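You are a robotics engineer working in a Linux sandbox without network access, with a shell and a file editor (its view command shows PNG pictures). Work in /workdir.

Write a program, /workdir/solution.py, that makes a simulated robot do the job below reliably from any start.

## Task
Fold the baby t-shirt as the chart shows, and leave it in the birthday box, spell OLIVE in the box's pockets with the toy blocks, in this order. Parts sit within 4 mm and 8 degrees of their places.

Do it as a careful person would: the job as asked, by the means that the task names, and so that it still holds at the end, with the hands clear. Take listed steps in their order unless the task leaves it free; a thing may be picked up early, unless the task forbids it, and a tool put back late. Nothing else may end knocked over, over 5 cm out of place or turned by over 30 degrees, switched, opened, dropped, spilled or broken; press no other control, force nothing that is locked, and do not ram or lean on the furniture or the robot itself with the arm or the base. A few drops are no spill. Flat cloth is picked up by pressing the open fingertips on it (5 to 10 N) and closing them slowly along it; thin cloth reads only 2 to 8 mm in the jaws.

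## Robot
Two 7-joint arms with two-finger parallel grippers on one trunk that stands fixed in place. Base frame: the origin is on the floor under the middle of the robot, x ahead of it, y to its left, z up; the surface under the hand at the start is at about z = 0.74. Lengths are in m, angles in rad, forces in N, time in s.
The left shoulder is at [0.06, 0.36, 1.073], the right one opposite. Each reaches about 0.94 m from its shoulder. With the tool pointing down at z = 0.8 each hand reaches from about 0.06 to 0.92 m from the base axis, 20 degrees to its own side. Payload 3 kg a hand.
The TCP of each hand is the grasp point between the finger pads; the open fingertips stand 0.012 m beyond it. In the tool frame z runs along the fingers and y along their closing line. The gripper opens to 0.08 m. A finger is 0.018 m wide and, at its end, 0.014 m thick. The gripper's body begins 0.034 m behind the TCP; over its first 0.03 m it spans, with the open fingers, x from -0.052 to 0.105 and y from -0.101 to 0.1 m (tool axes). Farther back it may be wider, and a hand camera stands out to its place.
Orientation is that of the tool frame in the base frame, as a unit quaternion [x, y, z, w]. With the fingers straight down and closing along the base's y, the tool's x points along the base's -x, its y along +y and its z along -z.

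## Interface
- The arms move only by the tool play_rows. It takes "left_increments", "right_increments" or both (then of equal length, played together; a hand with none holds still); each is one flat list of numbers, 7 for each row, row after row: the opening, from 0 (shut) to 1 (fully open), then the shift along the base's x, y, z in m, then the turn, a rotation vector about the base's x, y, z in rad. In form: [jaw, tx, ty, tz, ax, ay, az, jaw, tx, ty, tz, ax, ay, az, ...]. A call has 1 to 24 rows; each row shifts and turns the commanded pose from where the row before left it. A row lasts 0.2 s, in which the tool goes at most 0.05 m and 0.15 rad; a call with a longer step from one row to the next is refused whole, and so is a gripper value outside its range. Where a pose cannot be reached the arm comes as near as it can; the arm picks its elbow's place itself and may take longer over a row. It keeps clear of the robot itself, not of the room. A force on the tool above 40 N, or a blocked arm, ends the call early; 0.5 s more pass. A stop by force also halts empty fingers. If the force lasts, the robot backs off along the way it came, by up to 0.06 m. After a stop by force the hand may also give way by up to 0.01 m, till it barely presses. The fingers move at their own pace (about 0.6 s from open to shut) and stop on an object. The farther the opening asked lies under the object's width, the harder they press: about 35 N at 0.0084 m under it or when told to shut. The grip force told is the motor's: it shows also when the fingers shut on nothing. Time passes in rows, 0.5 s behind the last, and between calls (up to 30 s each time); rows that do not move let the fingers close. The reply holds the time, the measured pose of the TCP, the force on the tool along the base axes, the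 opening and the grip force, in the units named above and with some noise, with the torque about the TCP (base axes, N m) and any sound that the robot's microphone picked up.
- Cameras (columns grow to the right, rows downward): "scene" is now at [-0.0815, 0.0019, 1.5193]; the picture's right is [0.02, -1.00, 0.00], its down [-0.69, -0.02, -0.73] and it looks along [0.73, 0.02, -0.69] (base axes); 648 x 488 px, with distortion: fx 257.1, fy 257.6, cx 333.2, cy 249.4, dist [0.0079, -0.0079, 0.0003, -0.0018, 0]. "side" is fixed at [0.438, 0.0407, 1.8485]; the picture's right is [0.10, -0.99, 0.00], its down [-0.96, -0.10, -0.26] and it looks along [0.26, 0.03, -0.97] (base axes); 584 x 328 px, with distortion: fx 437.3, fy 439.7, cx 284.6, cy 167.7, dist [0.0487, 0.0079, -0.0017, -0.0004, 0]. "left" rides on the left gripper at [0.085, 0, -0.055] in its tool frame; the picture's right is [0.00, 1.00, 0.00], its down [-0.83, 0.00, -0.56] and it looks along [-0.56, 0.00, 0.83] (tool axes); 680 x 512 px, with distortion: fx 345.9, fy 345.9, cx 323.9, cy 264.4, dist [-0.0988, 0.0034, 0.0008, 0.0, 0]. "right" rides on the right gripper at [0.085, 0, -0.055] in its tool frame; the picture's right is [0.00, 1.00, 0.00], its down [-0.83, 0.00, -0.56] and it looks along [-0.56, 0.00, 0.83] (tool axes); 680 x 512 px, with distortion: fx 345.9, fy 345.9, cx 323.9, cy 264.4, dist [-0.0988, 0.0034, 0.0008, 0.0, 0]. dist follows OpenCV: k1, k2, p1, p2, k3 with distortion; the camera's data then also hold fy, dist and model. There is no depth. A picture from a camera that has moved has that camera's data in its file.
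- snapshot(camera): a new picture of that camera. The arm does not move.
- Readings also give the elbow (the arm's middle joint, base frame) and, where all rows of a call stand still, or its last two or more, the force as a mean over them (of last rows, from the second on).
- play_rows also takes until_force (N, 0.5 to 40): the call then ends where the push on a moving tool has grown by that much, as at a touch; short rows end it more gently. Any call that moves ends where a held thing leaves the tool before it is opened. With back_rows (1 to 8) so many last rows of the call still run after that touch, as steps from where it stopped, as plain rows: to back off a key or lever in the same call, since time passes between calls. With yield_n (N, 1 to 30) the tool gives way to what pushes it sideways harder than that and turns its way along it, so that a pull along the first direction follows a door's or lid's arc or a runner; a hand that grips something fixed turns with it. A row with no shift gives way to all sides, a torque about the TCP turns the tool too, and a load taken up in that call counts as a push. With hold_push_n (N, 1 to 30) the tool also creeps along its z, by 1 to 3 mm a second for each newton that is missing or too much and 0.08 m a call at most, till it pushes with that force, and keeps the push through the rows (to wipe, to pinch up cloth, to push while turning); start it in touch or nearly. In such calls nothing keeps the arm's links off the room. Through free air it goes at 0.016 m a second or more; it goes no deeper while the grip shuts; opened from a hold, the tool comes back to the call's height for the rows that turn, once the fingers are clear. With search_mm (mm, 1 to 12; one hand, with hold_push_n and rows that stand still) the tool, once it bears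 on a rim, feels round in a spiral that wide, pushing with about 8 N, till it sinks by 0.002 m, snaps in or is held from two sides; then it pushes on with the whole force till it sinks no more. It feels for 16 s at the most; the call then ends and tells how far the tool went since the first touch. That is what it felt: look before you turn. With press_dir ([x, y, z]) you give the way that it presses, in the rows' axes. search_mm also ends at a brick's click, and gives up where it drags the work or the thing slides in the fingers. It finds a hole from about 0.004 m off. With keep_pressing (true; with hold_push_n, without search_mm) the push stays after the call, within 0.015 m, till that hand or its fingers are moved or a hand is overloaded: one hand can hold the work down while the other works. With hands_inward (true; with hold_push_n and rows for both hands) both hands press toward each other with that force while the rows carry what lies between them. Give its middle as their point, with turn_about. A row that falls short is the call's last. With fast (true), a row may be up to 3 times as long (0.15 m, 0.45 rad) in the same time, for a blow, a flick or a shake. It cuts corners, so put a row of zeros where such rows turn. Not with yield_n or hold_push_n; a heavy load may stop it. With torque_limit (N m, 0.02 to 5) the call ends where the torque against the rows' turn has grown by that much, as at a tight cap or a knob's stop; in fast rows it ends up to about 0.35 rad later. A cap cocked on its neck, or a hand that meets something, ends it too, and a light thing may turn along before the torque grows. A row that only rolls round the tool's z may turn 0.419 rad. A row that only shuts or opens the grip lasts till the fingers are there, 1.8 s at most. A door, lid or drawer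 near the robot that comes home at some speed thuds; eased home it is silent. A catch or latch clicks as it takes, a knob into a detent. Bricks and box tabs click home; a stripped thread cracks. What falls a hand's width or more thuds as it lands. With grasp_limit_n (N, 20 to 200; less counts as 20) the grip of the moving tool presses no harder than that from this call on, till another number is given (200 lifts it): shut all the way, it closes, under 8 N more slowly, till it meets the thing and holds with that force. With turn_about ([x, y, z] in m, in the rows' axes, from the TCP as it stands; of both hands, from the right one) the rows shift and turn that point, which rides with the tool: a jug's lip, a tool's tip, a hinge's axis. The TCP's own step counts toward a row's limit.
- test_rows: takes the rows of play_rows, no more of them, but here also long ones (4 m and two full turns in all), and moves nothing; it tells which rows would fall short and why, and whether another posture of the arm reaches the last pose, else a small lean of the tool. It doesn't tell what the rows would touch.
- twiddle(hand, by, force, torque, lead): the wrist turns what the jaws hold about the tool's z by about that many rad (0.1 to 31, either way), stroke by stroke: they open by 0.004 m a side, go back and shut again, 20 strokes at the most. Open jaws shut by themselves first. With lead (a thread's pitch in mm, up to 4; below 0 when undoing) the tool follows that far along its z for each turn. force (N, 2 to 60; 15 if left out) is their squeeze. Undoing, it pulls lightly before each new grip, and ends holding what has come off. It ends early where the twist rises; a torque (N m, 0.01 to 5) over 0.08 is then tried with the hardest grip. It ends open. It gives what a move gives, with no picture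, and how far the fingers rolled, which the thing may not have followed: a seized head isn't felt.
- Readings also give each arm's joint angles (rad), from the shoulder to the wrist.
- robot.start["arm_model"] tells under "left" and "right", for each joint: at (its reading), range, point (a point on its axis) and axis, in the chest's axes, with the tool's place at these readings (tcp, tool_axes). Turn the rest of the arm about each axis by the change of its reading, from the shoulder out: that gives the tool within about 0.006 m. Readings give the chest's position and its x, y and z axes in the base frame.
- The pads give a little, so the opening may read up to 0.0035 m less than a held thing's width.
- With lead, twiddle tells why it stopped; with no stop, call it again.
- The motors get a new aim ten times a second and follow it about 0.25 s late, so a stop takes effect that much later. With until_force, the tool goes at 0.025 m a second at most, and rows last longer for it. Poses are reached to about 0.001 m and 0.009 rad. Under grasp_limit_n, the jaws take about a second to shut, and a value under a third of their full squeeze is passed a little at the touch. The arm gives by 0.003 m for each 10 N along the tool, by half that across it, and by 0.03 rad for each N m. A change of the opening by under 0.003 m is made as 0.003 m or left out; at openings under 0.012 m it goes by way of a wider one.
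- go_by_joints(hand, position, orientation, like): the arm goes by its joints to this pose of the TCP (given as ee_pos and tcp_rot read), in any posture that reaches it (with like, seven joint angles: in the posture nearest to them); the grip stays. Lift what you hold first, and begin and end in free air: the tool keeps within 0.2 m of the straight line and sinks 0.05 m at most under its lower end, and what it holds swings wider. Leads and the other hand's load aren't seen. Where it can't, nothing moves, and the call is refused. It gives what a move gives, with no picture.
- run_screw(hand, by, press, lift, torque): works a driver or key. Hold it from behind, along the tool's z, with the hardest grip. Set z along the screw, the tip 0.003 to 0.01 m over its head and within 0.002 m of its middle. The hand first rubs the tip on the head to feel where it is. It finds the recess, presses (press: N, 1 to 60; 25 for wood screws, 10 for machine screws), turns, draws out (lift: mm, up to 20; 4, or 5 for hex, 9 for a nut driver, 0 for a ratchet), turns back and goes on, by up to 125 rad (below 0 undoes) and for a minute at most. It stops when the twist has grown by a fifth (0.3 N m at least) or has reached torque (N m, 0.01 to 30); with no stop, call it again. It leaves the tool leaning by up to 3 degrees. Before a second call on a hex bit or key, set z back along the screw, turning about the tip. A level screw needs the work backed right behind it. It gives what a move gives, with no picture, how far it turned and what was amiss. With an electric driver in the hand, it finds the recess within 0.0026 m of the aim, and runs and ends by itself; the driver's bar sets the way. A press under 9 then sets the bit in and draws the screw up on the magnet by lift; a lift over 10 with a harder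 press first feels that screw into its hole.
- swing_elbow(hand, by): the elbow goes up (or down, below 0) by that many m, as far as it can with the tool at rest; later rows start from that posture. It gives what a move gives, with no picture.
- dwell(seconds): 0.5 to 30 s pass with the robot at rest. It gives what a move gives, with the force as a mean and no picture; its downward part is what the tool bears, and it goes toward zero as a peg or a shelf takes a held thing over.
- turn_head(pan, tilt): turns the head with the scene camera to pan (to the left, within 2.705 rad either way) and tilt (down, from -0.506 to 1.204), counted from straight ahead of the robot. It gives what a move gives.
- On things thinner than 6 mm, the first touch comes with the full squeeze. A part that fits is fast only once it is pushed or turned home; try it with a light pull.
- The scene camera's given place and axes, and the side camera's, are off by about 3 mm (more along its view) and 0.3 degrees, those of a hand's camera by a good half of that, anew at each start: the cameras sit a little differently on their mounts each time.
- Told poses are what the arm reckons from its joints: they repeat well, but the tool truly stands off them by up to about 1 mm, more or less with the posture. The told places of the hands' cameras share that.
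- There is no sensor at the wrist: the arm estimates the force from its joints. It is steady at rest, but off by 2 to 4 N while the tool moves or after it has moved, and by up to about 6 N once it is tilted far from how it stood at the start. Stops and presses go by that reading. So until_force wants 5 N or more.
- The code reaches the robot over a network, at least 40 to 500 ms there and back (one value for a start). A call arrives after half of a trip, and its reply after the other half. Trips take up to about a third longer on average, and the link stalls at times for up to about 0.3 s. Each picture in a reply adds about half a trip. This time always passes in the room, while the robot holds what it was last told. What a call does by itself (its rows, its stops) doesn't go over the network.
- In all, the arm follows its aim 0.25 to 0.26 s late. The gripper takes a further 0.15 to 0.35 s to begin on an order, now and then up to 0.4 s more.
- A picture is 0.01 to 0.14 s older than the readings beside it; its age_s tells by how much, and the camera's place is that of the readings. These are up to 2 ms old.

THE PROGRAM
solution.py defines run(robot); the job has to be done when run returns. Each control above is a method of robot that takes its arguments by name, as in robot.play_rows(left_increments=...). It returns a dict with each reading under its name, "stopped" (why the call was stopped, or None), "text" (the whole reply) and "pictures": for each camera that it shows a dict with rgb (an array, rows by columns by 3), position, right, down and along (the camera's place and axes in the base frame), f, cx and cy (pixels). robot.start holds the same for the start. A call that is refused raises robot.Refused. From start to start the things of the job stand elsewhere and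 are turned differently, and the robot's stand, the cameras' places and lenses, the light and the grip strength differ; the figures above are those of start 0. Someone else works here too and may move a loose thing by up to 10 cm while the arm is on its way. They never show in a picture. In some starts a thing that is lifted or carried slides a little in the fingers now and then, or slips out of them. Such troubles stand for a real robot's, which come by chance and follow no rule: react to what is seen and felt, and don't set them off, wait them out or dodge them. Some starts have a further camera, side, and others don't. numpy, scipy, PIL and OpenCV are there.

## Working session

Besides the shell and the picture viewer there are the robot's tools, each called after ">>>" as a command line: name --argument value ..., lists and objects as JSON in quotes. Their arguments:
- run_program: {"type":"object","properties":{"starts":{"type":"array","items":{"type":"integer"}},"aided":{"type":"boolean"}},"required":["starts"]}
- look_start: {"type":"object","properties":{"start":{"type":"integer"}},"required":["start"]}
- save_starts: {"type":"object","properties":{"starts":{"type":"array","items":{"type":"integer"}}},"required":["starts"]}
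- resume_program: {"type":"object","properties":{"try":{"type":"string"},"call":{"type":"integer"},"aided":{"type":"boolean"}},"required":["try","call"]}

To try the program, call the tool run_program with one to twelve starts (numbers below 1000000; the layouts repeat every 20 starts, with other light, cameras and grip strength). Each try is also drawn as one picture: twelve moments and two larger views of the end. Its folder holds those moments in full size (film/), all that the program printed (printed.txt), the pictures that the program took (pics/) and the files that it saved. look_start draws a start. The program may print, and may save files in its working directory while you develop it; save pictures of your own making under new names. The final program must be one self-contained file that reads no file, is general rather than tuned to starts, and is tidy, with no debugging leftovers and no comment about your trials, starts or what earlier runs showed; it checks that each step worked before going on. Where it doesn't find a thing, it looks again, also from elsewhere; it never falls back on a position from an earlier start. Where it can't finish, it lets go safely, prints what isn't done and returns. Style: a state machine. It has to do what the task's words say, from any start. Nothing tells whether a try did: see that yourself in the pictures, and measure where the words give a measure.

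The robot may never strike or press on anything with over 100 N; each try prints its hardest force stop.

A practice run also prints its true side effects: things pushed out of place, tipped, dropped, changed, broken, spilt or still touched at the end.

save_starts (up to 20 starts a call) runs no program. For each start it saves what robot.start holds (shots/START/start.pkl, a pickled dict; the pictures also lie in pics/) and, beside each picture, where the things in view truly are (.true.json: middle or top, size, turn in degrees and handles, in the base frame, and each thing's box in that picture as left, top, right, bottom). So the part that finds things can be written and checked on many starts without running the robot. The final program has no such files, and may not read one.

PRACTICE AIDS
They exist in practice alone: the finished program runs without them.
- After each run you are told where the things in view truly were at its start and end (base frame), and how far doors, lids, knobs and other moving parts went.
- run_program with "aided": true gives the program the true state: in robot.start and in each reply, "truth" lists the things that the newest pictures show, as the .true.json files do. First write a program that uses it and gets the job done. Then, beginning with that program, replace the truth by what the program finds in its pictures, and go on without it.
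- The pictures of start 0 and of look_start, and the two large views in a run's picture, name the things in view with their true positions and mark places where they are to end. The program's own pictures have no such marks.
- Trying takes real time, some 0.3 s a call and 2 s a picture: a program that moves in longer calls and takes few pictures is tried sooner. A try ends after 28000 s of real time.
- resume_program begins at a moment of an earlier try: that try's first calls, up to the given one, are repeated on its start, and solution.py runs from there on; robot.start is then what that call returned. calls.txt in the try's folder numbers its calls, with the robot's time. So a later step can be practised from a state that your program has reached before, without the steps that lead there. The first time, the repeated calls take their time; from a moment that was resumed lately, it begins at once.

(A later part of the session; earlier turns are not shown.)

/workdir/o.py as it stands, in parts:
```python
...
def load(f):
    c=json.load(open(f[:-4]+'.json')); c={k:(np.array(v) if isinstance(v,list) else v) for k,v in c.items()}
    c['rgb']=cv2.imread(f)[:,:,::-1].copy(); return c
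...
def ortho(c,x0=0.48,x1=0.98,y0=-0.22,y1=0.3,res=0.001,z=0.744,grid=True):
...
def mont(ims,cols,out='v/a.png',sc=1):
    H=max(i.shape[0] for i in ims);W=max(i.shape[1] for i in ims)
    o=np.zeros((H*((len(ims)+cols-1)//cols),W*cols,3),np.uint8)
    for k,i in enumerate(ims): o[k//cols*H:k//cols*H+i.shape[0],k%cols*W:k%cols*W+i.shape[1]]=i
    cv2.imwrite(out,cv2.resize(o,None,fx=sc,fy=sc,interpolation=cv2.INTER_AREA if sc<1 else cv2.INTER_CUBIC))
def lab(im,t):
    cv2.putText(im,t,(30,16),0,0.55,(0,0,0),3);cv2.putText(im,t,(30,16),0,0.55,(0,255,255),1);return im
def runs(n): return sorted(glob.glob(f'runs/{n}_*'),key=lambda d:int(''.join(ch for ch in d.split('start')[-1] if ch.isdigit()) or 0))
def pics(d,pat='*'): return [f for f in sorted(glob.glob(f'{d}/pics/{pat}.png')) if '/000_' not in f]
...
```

>>> run_program --starts '[0,1,2,3,4,5,6,8,10,11,12,13]' --aided true

```text
start 0: the program ran to its end; ended at 143 s after 60 calls; force stops 0; side effects: none; picture: runs/009_start0/film.png
truly, at the start (base frame, m): birthday box top [0.69, -0.3, 0.744], turned -90.0 degrees; baby t-shirt middle [0.769, 0.098, 0.761], its own corners (two of the hem, then the upper outer ends) [[0.739, 0.003, 0.742], [0.78, 0.033, 0.762], [0.884, 0.055, 0.743], [0.702, 0.172, 0.741]], the middle of its top edge [0.86, 0.1, 0.748], 27% lying open; red toy block middle [0.803, 0.412, 0.756], turned -82.0 degrees; orange toy block middle [0.664, 0.36, 0.756], turned -122.0 degrees; green toy block middle [0.767, 0.355, 0.756], turned -94.0 degrees; blue toy block middle [0.732, 0.478, 0.756], turned -71.0 degrees; purple toy block middle [0.638, 0.447, 0.756], turned -115.0 degrees; birthday box middle [0.725, -0.3, 0.757], turned -90.0 degrees; folding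 chart middle [1.048, -0.005, 0.873], turned -86.0 degrees
truly, at the end (base frame, m): birthday box top [0.69, -0.3, 0.744], turned -90.0 degrees; baby t-shirt middle [0.672, -0.283, 0.764], its own corners (two of the hem, then the upper outer ends) [[0.762, -0.239, 0.751], [0.717, -0.419, 0.758], [0.68, -0.218, 0.792], [0.628, -0.262, 0.775]], the middle of its top edge [0.624, -0.178, 0.766], 31% lying open; red toy block middle [0.803, 0.412, 0.756], turned -82.0 degrees; orange toy block middle [0.664, 0.36, 0.756], turned -122.0 degrees; green toy block middle [0.767, 0.355, 0.756], turned -94.0 degrees; blue toy block middle [0.732, 0.478, 0.756], turned -71.0 degrees; purple toy block middle [0.638, 0.447, 0.756], turned -115.0 degrees; birthday box middle [0.725, -0.3, 0.757], turned -90.0 degrees

start 1: the program crashed; ended at 71 s after 26 calls; force stops 0; side effects: none; picture: runs/009_start1/film.png
truly, at the start (base frame, m): birthday box top [0.69, -0.3, 0.744], turned -90.0 degrees; baby t-shirt middle [0.769, 0.097, 0.761], its own corners (two of the hem, then the upper outer ends) [[0.739, 0.002, 0.742], [0.781, 0.033, 0.762], [0.884, 0.055, 0.743], [0.702, 0.171, 0.741]], the middle of its top edge [0.86, 0.099, 0.748], 27% lying open; red toy block middle [0.809, 0.44, 0.756], turned -116.0 degrees; orange toy block middle [0.739, 0.314, 0.756], turned -159.0 degrees; green toy block middle [0.874, 0.474, 0.756], turned -92.0 degrees; blue toy block middle [0.812, 0.368, 0.756], turned -36.0 degrees; purple toy block middle [0.615, 0.444, 0.756], turned -104.0 degrees; birthday box middle [0.725, -0.3, 0.757], turned -90.0 degrees
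truly, at the end (base frame, m): birthday box top [0.69, -0.3, 0.744], turned -90.0 degrees; baby t-shirt middle [0.699, 0.053, 0.743], its own corners (two of the hem, then the upper outer ends) [[0.828, -0.083, 0.757], [0.645, -0.153, 0.745], [0.499, 0.07, 0.71], [0.862, 0.19, 0.743]], the middle of its top edge [0.647, 0.203, 0.742], 93% lying open; red toy block middle [0.809, 0.44, 0.756], turned -116.0 degrees; orange toy block middle [0.739, 0.314, 0.756], turned -159.0 degrees; green toy block middle [0.874, 0.474, 0.756], turned -92.0 degrees; blue toy block middle [0.812, 0.368, 0.756], turned -36.0 degrees; purple toy block middle [0.615, 0.444, 0.756], turned -104.0 degrees; birthday box middle [0.725, -0.3, 0.757], turned -90.0 degrees
Traceback (most recent call last):
  File "solution.py", line 202, in run
    top,hem,u,v=sides(r,o)
                ~~~~~^^^^^
  File "solution.py", line 192, in sides
    side(r,P,nk,u,-v,m-0.153*v,o,0)
    ~~~~^^^^^^^^^^^^^^^^^^^^^^^^^^^
  File "solution.py", line 153, in side
    B=P[(P-nk)@u<-0.25]; hem=ext(B,n-u); hem=hem+0.018*u; hem=ext(B[np.abs((B-hem)@u)<0.003],n)-0.008*n
                                                              ~~~^^^^^^^^^^^^^^^^^^^^^^^^^^^^^^
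  File "solution.py", line 20, in ext
    def ext(P,d): return P[np.argmax(P@np.array(d))]
                           ~~~~~~~~~^^^^^^^^^^^^^^^
ValueError: attempt to get argmax of an empty sequence

start 2: the program ran to its end; ended at 161 s after 62 calls; force stops 1, the hardest at 50 N; side effects: none; picture: runs/009_start2/film.png
truly, at the start (base frame, m): birthday box top [0.69, -0.3, 0.744], turned -90.0 degrees; baby t-shirt middle [0.769, 0.097, 0.761], its own corners (two of the hem, then the upper outer ends) [[0.739, 0.002, 0.742], [0.781, 0.033, 0.762], [0.884, 0.055, 0.743], [0.702, 0.171, 0.741]], the middle of its top edge [0.86, 0.099, 0.748], 27% lying open; red toy block middle [0.852, 0.311, 0.756], turned -55.0 degrees; orange toy block middle [0.735, 0.345, 0.756], turned -96.0 degrees; green toy block middle [0.903, 0.421, 0.756], turned -66.0 degrees; blue toy block middle [0.823, 0.408, 0.756], turned -44.0 degrees; purple toy block middle [0.628, 0.421, 0.756], turned -77.0 degrees; birthday box middle [0.725, -0.3, 0.757], turned -90.0 degrees
truly, at the end (base frame, m): birthday box top [0.69, -0.3, 0.744], turned -90.0 degrees; baby t-shirt middle [0.676, -0.217, 0.763], its own corners (two of the hem, then the upper outer ends) [[0.699, -0.224, 0.745], [0.706, -0.341, 0.764], [0.679, -0.16, 0.768], [0.802, -0.084, 0.744]], the middle of its top edge [0.59, -0.125, 0.749], 47% lying open; red toy block middle [0.852, 0.311, 0.756], turned -55.0 degrees; orange toy block middle [0.735, 0.345, 0.756], turned -96.0 degrees; green toy block middle [0.903, 0.421, 0.756], turned -66.0 degrees; blue toy block middle [0.823, 0.408, 0.756], turned -44.0 degrees; purple toy block middle [0.628, 0.421, 0.756], turned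 -77.0 degrees; birthday box middle [0.725, -0.3, 0.757], turned -90.0 degrees

start 3: the program ran to its end; ended at 138 s after 60 calls; force stops 0; side effects: none; picture: runs/009_start3/film.png
truly, at the start (base frame, m): birthday box top [0.69, -0.3, 0.744], turned -90.0 degrees; baby t-shirt middle [0.769, 0.097, 0.761], its own corners (two of the hem, then the upper outer ends) [[0.739, 0.002, 0.742], [0.781, 0.033, 0.762], [0.884, 0.055, 0.743], [0.702, 0.171, 0.741]], the middle of its top edge [0.86, 0.099, 0.748], 27% lying open; red toy block middle [0.702, 0.294, 0.756], turned -90.0 degrees; orange toy block middle [0.568, 0.457, 0.756], turned -143.0 degrees; green toy block middle [0.865, 0.318, 0.756], turned -85.0 degrees; blue toy block middle [0.753, 0.294, 0.756], turned -72.0 degrees; purple toy block middle [0.754, 0.365, 0.756], turned -99.0 degrees
truly, at the end (base frame, m): birthday box top [0.69, -0.3, 0.744], turned -90.0 degrees; baby t-shirt middle [0.682, -0.218, 0.763], its own corners (two of the hem, then the upper outer ends) [[0.678, -0.29, 0.764], [0.709, -0.286, 0.752], [0.715, -0.136, 0.769], [0.659, -0.185, 0.788]], the middle of its top edge [0.675, -0.084, 0.742], 40% lying open; red toy block middle [0.702, 0.294, 0.756], turned -90.0 degrees; orange toy block middle [0.568, 0.457, 0.756], turned -143.0 degrees; green toy block middle [0.865, 0.318, 0.756], turned -85.0 degrees; blue toy block middle [0.753, 0.294, 0.756], turned -72.0 degrees; purple toy block middle [0.754, 0.365, 0.756], turned -99.0 degrees; birthday box middle [0.725, -0.3, 0.757], turned -90.0 degrees

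start 4: the program crashed; ended at 59 s after 24 calls; force stops 0; side effects: none; picture: runs/009_start4/film.png
truly, at the start (base frame, m): birthday box top [0.69, -0.3, 0.744], turned -90.0 degrees; baby t-shirt middle [0.769, 0.097, 0.761], its own corners (two of the hem, then the upper outer ends) [[0.739, 0.002, 0.742], [0.781, 0.033, 0.762], [0.884, 0.055, 0.743], [0.702, 0.171, 0.741]], the middle of its top edge [0.86, 0.099, 0.748], 27% lying open; red toy block middle [0.719, 0.331, 0.756], turned -79.0 degrees; orange toy block middle [0.581, 0.294, 0.756], turned -93.0 degrees; green toy block middle [0.908, 0.329, 0.756], turned -85.0 degrees; blue toy block middle [0.604, 0.453, 0.756], turned -32.0 degrees; purple toy block middle [0.747, 0.459, 0.756], turned -68.0 degrees; birthday box middle [0.725, -0.3, 0.757], turned -90.0 degrees
truly, at the end (base frame, m): birthday box top [0.69, -0.3, 0.744], turned -90.0 degrees; baby t-shirt middle [0.737, 0.043, 0.743], its own corners (two of the hem, then the upper outer ends) [[0.824, -0.082, 0.749], [0.681, -0.163, 0.745], [0.514, 0.062, 0.746], [0.9, 0.188, 0.744]], the middle of its top edge [0.69, 0.187, 0.742], 92% lying open; red toy block middle [0.719, 0.331, 0.756], turned -79.0 degrees; orange toy block middle [0.581, 0.294, 0.756], turned -93.0 degrees; green toy block middle [0.908, 0.329, 0.756], turned -85.0 degrees; blue toy block middle [0.604, 0.453, 0.756], turned -32.0 degrees; purple toy block middle [0.747, 0.459, 0.756], turned -68.0 degrees; birthday box middle [0.725, -0.3, 0.757], turned -90.0 degrees
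Traceback (most recent call last):
  File "solution.py", line 202, in run
    top,hem,u,v=sides(r,o)
                ~~~~~^^^^^
  File "solution.py", line 192, in sides
    side(r,P,nk,u,-v,m-0.153*v,o,0)
    ~~~~^^^^^^^^^^^^^^^^^^^^^^^^^^^
  File "solution.py", line 153, in side
    B=P[(P-nk)@u<-0.25]; hem=ext(B,n-u); hem=hem+0.018*u; hem=ext(B[np.abs((B-hem)@u)<0.003],n)-0.008*n
                                                              ~~~^^^^^^^^^^^^^^^^^^^^^^^^^^^^^^
  File "solution.py", line 20, in ext
    def ext(P,d): return P[np.argmax(P@np.array(d))]
                           ~~~~~~~~~^^^^^^^^^^^^^^^
ValueError: attempt to get argmax of an empty sequence

start 5: the program crashed; ended at 74 s after 27 calls; force stops 1, the hardest at 40 N; side effects: wj tee is still touched; picture: runs/009_start5/film.png
truly, at the start (base frame, m): birthday box top [0.69, -0.3, 0.744], turned -90.0 degrees; baby t-shirt middle [0.769, 0.098, 0.761], its own corners (two of the hem, then the upper outer ends) [[0.739, 0.003, 0.742], [0.78, 0.033, 0.762], [0.884, 0.055, 0.743], [0.702, 0.172, 0.741]], the middle of its top edge [0.86, 0.1, 0.748], 27% lying open; red toy block middle [0.926, 0.3, 0.756], turned -120.0 degrees; orange toy block middle [0.6, 0.441, 0.756], turned -102.0 degrees; green toy block middle [0.824, 0.295, 0.756], turned -95.0 degrees; blue toy block middle [0.643, 0.323, 0.756], turned -51.0 degrees; purple toy block middle [0.757, 0.379, 0.756], turned -141.0 degrees; birthday box middle [0.725, -0.3, 0.757], turned -90.0 degrees
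truly, at the end (base frame, m): birthday box top [0.69, -0.3, 0.744], turned -90.0 degrees; baby t-shirt middle [0.708, 0.05, 0.743], its own corners (two of the hem, then the upper outer ends) [[0.894, -0.041, 0.75], [0.69, -0.154, 0.75], [0.497, 0.037, 0.72], [0.851, 0.193, 0.744]], the middle of its top edge [0.636, 0.191, 0.742], 93% lying open; red toy block middle [0.926, 0.3, 0.756], turned -120.0 degrees; orange toy block middle [0.6, 0.441, 0.756], turned -102.0 degrees; green toy block middle [0.824, 0.295, 0.756], turned -95.0 degrees; blue toy block middle [0.643, 0.323, 0.756], turned -51.0 degrees; purple toy block middle [0.757, 0.379, 0.756], turned -141.0 degrees; folding chart middle [1.038, 0.016, 0.873], turned -85.0 degrees; birthday box middle [0.725, -0.3, 0.757], turned -90.0 degrees
Traceback (most recent call last):
  File "solution.py", line 202, in run
    top,hem,u,v=sides(r,o)
                ~~~~~^^^^^
  File "solution.py", line 189, in sides
    press_move(r,{h:[(W[h],hq(h,v)),(W[h]+sh,hq(h,v))] for h in W},op=0.1)
    ~~~~~~~~~~^^^^^^^^^^^^^^^^^^^^^^^^^^^^^^^^^^^^^^^^^^^^^^^^^^^^^^^^^^^^
  File "solution.py", line 170, in press_move
    r.move({h:[([*p,r.pos(h)[2]],q) for p,q in W[h][1:]] for h in W},step=0.02,astep=0.1,hold_push_n=f); r.info('pushed',W)
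    ~~~~~~^^^^^^^^^^^^^^^^^^^^^^^^^^^^^^^^^^^^^^^^^^^^^^^^^^^^^^^^^^^^^^^^^^^^^^^^^^^^^^^^^^^^^^^^^^^^^
  File "solution.py", line 67, in move
    s.play(rows,**kw)
    ~~~~~~^^^^^^^^^^^
  File "solution.py", line 75, in play
    s.last=s.r.play_rows(**a,**kw)
           ~~~~~~~~~~~~~^^^^^^^^^^
Refused: row 10 steps farther than a row can; nothing moved

start 6: the program ran to its end; ended at 162 s after 65 calls; force stops 0; side effects: none; picture: runs/009_start6/film.png
truly, at the start (base frame, m): birthday box top [0.69, -0.3, 0.744], turned -90.0 degrees; baby t-shirt middle [0.769, 0.098, 0.761], its own corners (two of the hem, then the upper outer ends) [[0.739, 0.003, 0.742], [0.78, 0.033, 0.762], [0.884, 0.055, 0.743], [0.702, 0.172, 0.741]], the middle of its top edge [0.86, 0.1, 0.748], 27% lying open; red toy block middle [0.762, 0.28, 0.756], turned -82.0 degrees; orange toy block middle [0.587, 0.352, 0.756], turned -96.0 degrees; green toy block middle [0.85, 0.3, 0.756], turned -49.0 degrees; blue toy block middle [0.7, 0.328, 0.756], turned -46.0 degrees; purple toy block middle [0.751, 0.391, 0.756], turned -112.0 degrees; birthday box middle [0.725, -0.3, 0.757], turned -90.0 degrees
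truly, at the end (base frame, m): birthday box top [0.69, -0.3, 0.744], turned -90.0 degrees; baby t-shirt middle [0.703, -0.38, 0.768], its own corners (two of the hem, then the upper outer ends) [[0.741, -0.316, 0.749], [0.709, -0.333, 0.76], [0.668, -0.369, 0.772], [0.715, -0.401, 0.766]], the middle of its top edge [0.703, -0.338, 0.767], 16% lying open; red toy block middle [0.762, 0.28, 0.756], turned -82.0 degrees; orange toy block middle [0.587, 0.352, 0.756], turned -96.0 degrees; green toy block middle [0.85, 0.3, 0.756], turned -49.0 degrees; blue toy block middle [0.7, 0.328, 0.756], turned -46.0 degrees; purple toy block middle [0.751, 0.391, 0.756], turned -112.0 degrees; birthday box middle [0.725, -0.3, 0.757], turned -90.0 degrees

start 8: the program ran to its end; ended at 139 s after 59 calls; force stops 0; side effects: none; picture: runs/009_start8/film.png
truly, at the start (base frame, m): birthday box top [0.69, -0.3, 0.744], turned -90.0 degrees; baby t-shirt middle [0.769, 0.097, 0.761], its own corners (two of the hem, then the upper outer ends) [[0.739, 0.002, 0.742], [0.781, 0.033, 0.762], [0.884, 0.055, 0.743], [0.702, 0.171, 0.741]], the middle of its top edge [0.86, 0.099, 0.748], 27% lying open; red toy block middle [0.715, 0.296, 0.756], turned -51.0 degrees; orange toy block middle [0.708, 0.357, 0.756], turned -93.0 degrees; green toy block middle [0.867, 0.342, 0.756], turned -102.0 degrees; blue toy block middle [0.857, 0.442, 0.756], turned -43.0 degrees; purple toy block middle [0.79, 0.461, 0.756], turned -96.0 degrees; birthday box middle [0.725, -0.3, 0.757], turned -90.0 degrees
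truly, at the end (base frame, m): birthday box top [0.692, -0.291, 0.744], turned -91.0 degrees; baby t-shirt middle [0.727, 0.023, 0.752], its own corners (two of the hem, then the upper outer ends) [[0.63, -0.071, 0.752], [0.755, 0.1, 0.758], [0.782, 0.074, 0.768], [0.737, 0.026, 0.759]], the middle of its top edge [0.779, 0.134, 0.742], 34% lying open; red toy block middle [0.715, 0.296, 0.756], turned -51.0 degrees; orange toy block middle [0.708, 0.357, 0.756], turned -93.0 degrees; green toy block middle [0.867, 0.342, 0.756], turned -102.0 degrees; blue toy block middle [0.857, 0.442, 0.756], turned -43.0 degrees; purple toy block middle [0.79, 0.461, 0.756], turned -96.0 degrees; birthday box middle [0.727, -0.291, 0.757], turned -91.0 degrees

start 10: the program crashed; ended at 56 s after 24 calls; force stops 0; side effects: none; picture: runs/009_start10/film.png
truly, at the start (base frame, m): birthday box top [0.69, -0.3, 0.744], turned -90.0 degrees; baby t-shirt middle [0.769, 0.098, 0.761], its own corners (two of the hem, then the upper outer ends) [[0.739, 0.003, 0.742], [0.78, 0.033, 0.762], [0.884, 0.055, 0.743], [0.702, 0.172, 0.741]], the middle of its top edge [0.86, 0.1, 0.748], 27% lying open; red toy block middle [0.785, 0.329, 0.756], turned -59.0 degrees; orange toy block middle [0.661, 0.353, 0.756], turned -101.0 degrees; green toy block middle [0.944, 0.369, 0.756], turned -50.0 degrees; blue toy block middle [0.599, 0.433, 0.756], turned -4.0 degrees; purple toy block middle [0.725, 0.413, 0.756], turned -114.0 degrees
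truly, at the end (base frame, m): birthday box top [0.69, -0.3, 0.744], turned -90.0 degrees; baby t-shirt middle [0.678, 0.06, 0.747], its own corners (two of the hem, then the upper outer ends) [[0.736, -0.095, 0.743], [0.631, -0.06, 0.742], [0.498, 0.09, 0.729], [0.679, 0.095, 0.768]], the middle of its top edge [0.677, 0.209, 0.742], 63% lying open; red toy block middle [0.785, 0.329, 0.756], turned -59.0 degrees; orange toy block middle [0.661, 0.353, 0.756], turned -101.0 degrees; green toy block middle [0.944, 0.369, 0.756], turned -50.0 degrees; blue toy block middle [0.599, 0.433, 0.756], turned -4.0 degrees; purple toy block middle [0.725, 0.413, 0.756], turned -114.0 degrees; birthday box middle [0.725, -0.3, 0.757], turned -90.0 degrees
Traceback (most recent call last):
  File "solution.py", line 202, in run
    top,hem,u,v=sides(r,o)
                ~~~~~^^^^^
  File "solution.py", line 192, in sides
    side(r,P,nk,u,-v,m-0.153*v,o,0)
    ~~~~^^^^^^^^^^^^^^^^^^^^^^^^^^^
  File "solution.py", line 153, in side
    B=P[(P-nk)@u<-0.25]; hem=ext(B,n-u); hem=hem+0.018*u; hem=ext(B[np.abs((B-hem)@u)<0.003],n)-0.008*n
                                                              ~~~^^^^^^^^^^^^^^^^^^^^^^^^^^^^^^
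  File "solution.py", line 20, in ext
    def ext(P,d): return P[np.argmax(P@np.array(d))]
                           ~~~~~~~~~^^^^^^^^^^^^^^^
ValueError: attempt to get argmax of an empty sequence

start 11: the program ran to its end; ended at 155 s after 60 calls; force stops 0; side effects: none; picture: runs/009_start11/film.png
truly, at the start (base frame, m): birthday box top [0.69, -0.3, 0.744], turned -90.0 degrees; baby t-shirt middle [0.769, 0.097, 0.761], its own corners (two of the hem, then the upper outer ends) [[0.739, 0.002, 0.742], [0.781, 0.033, 0.762], [0.884, 0.055, 0.743], [0.702, 0.171, 0.741]], the middle of its top edge [0.86, 0.099, 0.748], 27% lying open; red toy block middle [0.737, 0.351, 0.756], turned -97.0 degrees; orange toy block middle [0.587, 0.418, 0.756], turned -150.0 degrees; green toy block middle [0.819, 0.34, 0.756], turned -93.0 degrees; blue toy block middle [0.851, 0.45, 0.756], turned -69.0 degrees; purple toy block middle [0.686, 0.291, 0.756], turned -140.0 degrees; birthday box middle [0.725, -0.3, 0.757], turned -90.0 degrees
truly, at the end (base frame, m): birthday box top [0.69, -0.3, 0.744], turned -90.0 degrees; baby t-shirt middle [0.672, -0.215, 0.763], its own corners (two of the hem, then the upper outer ends) [[0.727, -0.288, 0.771], [0.706, -0.256, 0.756], [0.66, -0.157, 0.789], [0.688, -0.22, 0.784]], the middle of its top edge [0.654, -0.085, 0.742], 40% lying open; red toy block middle [0.737, 0.351, 0.756], turned -97.0 degrees; orange toy block middle [0.587, 0.418, 0.756], turned -150.0 degrees; green toy block middle [0.819, 0.34, 0.756], turned -93.0 degrees; blue toy block middle [0.851, 0.45, 0.756], turned -69.0 degrees; purple toy block middle [0.686, 0.291, 0.756], turned -140.0 degrees; birthday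 box middle [0.725, -0.3, 0.757], turned -90.0 degrees

start 12: the program crashed; ended at 60 s after 24 calls; force stops 0; side effects: none; picture: runs/009_start12/film.png
truly, at the start (base frame, m): birthday box top [0.69, -0.3, 0.744], turned -90.0 degrees; baby t-shirt middle [0.769, 0.097, 0.761], its own corners (two of the hem, then the upper outer ends) [[0.739, 0.002, 0.742], [0.781, 0.033, 0.762], [0.884, 0.055, 0.743], [0.702, 0.171, 0.741]], the middle of its top edge [0.86, 0.099, 0.748], 27% lying open; red toy block middle [0.807, 0.37, 0.756], turned -69.0 degrees; orange toy block middle [0.592, 0.398, 0.756], turned -114.0 degrees; green toy block middle [0.919, 0.441, 0.756], turned -86.0 degrees; blue toy block middle [0.714, 0.345, 0.756], turned -47.0 degrees; purple toy block middle [0.803, 0.288, 0.756], turned -76.0 degrees; birthday box middle [0.725, -0.3, 0.757], turned -90.0 degrees
truly, at the end (base frame, m): birthday box top [0.69, -0.3, 0.744], turned -90.0 degrees; baby t-shirt middle [0.716, 0.062, 0.743], its own corners (two of the hem, then the upper outer ends) [[0.849, -0.099, 0.751], [0.606, -0.123, 0.748], [0.501, 0.116, 0.74], [0.905, 0.179, 0.746]], the middle of its top edge [0.695, 0.213, 0.742], 97% lying open; red toy block middle [0.807, 0.37, 0.756], turned -69.0 degrees; orange toy block middle [0.592, 0.398, 0.756], turned -114.0 degrees; green toy block middle [0.919, 0.441, 0.756], turned -86.0 degrees; blue toy block middle [0.714, 0.345, 0.756], turned -47.0 degrees; purple toy block middle [0.803, 0.288, 0.756], turned -76.0 degrees; birthday box middle [0.725, -0.3, 0.757], turned -90.0 degrees
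Traceback (most recent call last):
  File "solution.py", line 202, in run
    top,hem,u,v=sides(r,o)
                ~~~~~^^^^^
  File "solution.py", line 192, in sides
    side(r,P,nk,u,-v,m-0.153*v,o,0)
    ~~~~^^^^^^^^^^^^^^^^^^^^^^^^^^^
  File "solution.py", line 153, in side
    B=P[(P-nk)@u<-0.25]; hem=ext(B,n-u); hem=hem+0.018*u; hem=ext(B[np.abs((B-hem)@u)<0.003],n)-0.008*n
                                                              ~~~^^^^^^^^^^^^^^^^^^^^^^^^^^^^^^
  File "solution.py", line 20, in ext
    def ext(P,d): return P[np.argmax(P@np.array(d))]
                           ~~~~~~~~~^^^^^^^^^^^^^^^
ValueError: attempt to get argmax of an empty sequence

start 13: the program crashed; ended at 105 s after 45 calls; force stops 0; side effects: none; picture: runs/009_start13/film.png
truly, at the start (base frame, m): birthday box top [0.69, -0.3, 0.744], turned -90.0 degrees; baby t-shirt middle [0.769, 0.098, 0.761], its own corners (two of the hem, then the upper outer ends) [[0.739, 0.003, 0.742], [0.78, 0.033, 0.762], [0.884, 0.055, 0.743], [0.702, 0.172, 0.741]], the middle of its top edge [0.86, 0.1, 0.748], 27% lying open; red toy block middle [0.89, 0.35, 0.756], turned -94.0 degrees; orange toy block middle [0.586, 0.448, 0.756], turned -112.0 degrees; green toy block middle [0.813, 0.473, 0.756], turned -34.0 degrees; blue toy block middle [0.794, 0.352, 0.756], turned -23.0 degrees; purple toy block middle [0.638, 0.319, 0.756], turned -67.0 degrees
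truly, at the end (base frame, m): birthday box top [0.69, -0.3, 0.744], turned -90.0 degrees; baby t-shirt middle [0.711, 0.036, 0.749], its own corners (two of the hem, then the upper outer ends) [[0.711, -0.005, 0.754], [0.571, -0.067, 0.742], [0.599, -0.022, 0.754], [0.908, 0.117, 0.745]], the middle of its top edge [0.72, 0.138, 0.765], 61% lying open; red toy block middle [0.89, 0.35, 0.756], turned -94.0 degrees; orange toy block middle [0.586, 0.448, 0.756], turned -112.0 degrees; green toy block middle [0.813, 0.473, 0.756], turned -34.0 degrees; blue toy block middle [0.794, 0.352, 0.756], turned -23.0 degrees; purple toy block middle [0.638, 0.319, 0.756], turned -67.0 degrees; folding chart middle [1.037, 0.206, 0.873], turned -97.0 degrees; birthday box middle [0.725, -0.3, 0.757], turned -90.0 degrees
Traceback (most recent call last):
  File "solution.py", line 230, in run
    arc(r,{h:G[h]+sh-2*((G[h]+sh-m)@u)*u for h in G},Q=lambda h,t:Q[h],zend=0.772,N=10,step=0.04)
    ~~~^^^^^^^^^^^^^^^^^^^^^^^^^^^^^^^^^^^^^^^^^^^^^^^^^^^^^^^^^^^^^^^^^^^^^^^^^^^^^^^^^^^^^^^^^^
  File "solution.py", line 145, in arc
    r.move(W,step=step); r.info('folded',G)
    ~~~~~~^^^^^^^^^^^^^
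  File "solution.py", line 67, in move
    s.play(rows,**kw)
    ~~~~~~^^^^^^^^^^^
  File "solution.py", line 75, in play
    s.last=s.r.play_rows(**a,**kw)
           ~~~~~~~~~~~~~^^^^^^^^^^
Refused: row 14 steps farther than a row can; nothing moved
```

```bash
cd /workdir; cat > seq.py <<'E'
import o,sys,cv2,numpy as np
# seq.py run scale starts maxcols [first]
run,sc=sys.argv[1],float(sys.argv[2]); S=sys.argv[3]; n=int(sys.argv[4]); a=int(sys.argv[5]) if len(sys.argv)>5 else 0
ims=[]
for d in o.runs(run):
    k=d.split('start')[-1]
    if S!='all' and k not in S.split(','): continue
    fs=[f for f in o.pics(d) if 'scene' not in f][a:a+n]; row=[]
    for f in fs:
        c=o.load(f); y=-0.33 if c['position'][1]<-0.2 else 0.0
        row.append(o.lab(o.ortho(c,x0=0.47,x1=0.92,y0=-0.2+y,y1=0.27+y,res=0.001/sc,z=0.748,grid=sc>0.7),k+' '+f.split('/')[-1][:3]))
    ims+=row+[np.zeros((5,5,3),np.uint8)]*(n-len(row))
o.mont(ims,n if n>1 else 4)
E
python3 seq.py 009 0.46 0,1,2,3,4,5 8; cp v/a.png v/b.png; python3 seq.py 009 0.46 6,8,10,11,12,13 8; grep -h -E 'STOP|SHORT' runs/009*/log.txt | cut -c1-250 | head -30
```

```text
SHORT {'left': (array([ 0.7869, -0.0813,  0.759 ]), array([ 0.7878, -0.0822,  0.7683]))} []
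SHORT {'left': (array([0.8477, 0.0451, 0.766 ]), array([0.795 , 0.0615, 0.8341])), 'right': (array([ 0.8393, -0.0859,  0.766 ]), array([ 0.7843, -0.0682,  0.8524]))} ['left hand out of reach, approached as far as the arm can: row 12 (row 12: the arm 
SHORT {'left': (array([0.796 , 0.0613, 0.9052]), array([0.796 , 0.0614, 0.8882])), 'right': (array([ 0.7884, -0.0698,  0.9251]), array([ 0.7882, -0.0697,  0.9261]))} ['left hand out of reach, approached as far as the arm can: row 2 (row 2: the arm wo
STOP stopped in row 10 (left hand): the force on the tool passed its limit at 50 N (the readings are from after the
SHORT {'left': (array([ 0.8512, -0.0004,  0.766 ]), array([0.6726, 0.0894, 0.8759])), 'right': (array([0.5258, 0.1037, 0.766 ]), array([ 0.7424, -0.0232,  0.8951]))} ['right hand out of reach, approached as far as the arm can: row 9 (row 9: the arm w
SHORT {'right': (array([0.7222, 0.1914, 0.762 ]), array([0.7239, 0.1927, 0.7703]))} []
STOP stopped in row 5 (right hand): the force on the tool passed its limit at 40 N (the readings are from after the
SHORT {'left': (array([0.8241, 0.1606, 0.7565]), array([0.8237, 0.1614, 0.7673])), 'right': (array([ 0.872 , -0.0309,  0.7565]), array([ 0.8719, -0.0307,  0.7688]))} ['stopped in row 5 (right hand): the force on the tool passed its limit at 40 N (the
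SHORT {'left': (array([ 0.7849, -0.0887,  0.759 ]), array([ 0.7863, -0.0899,  0.7694]))} []
```

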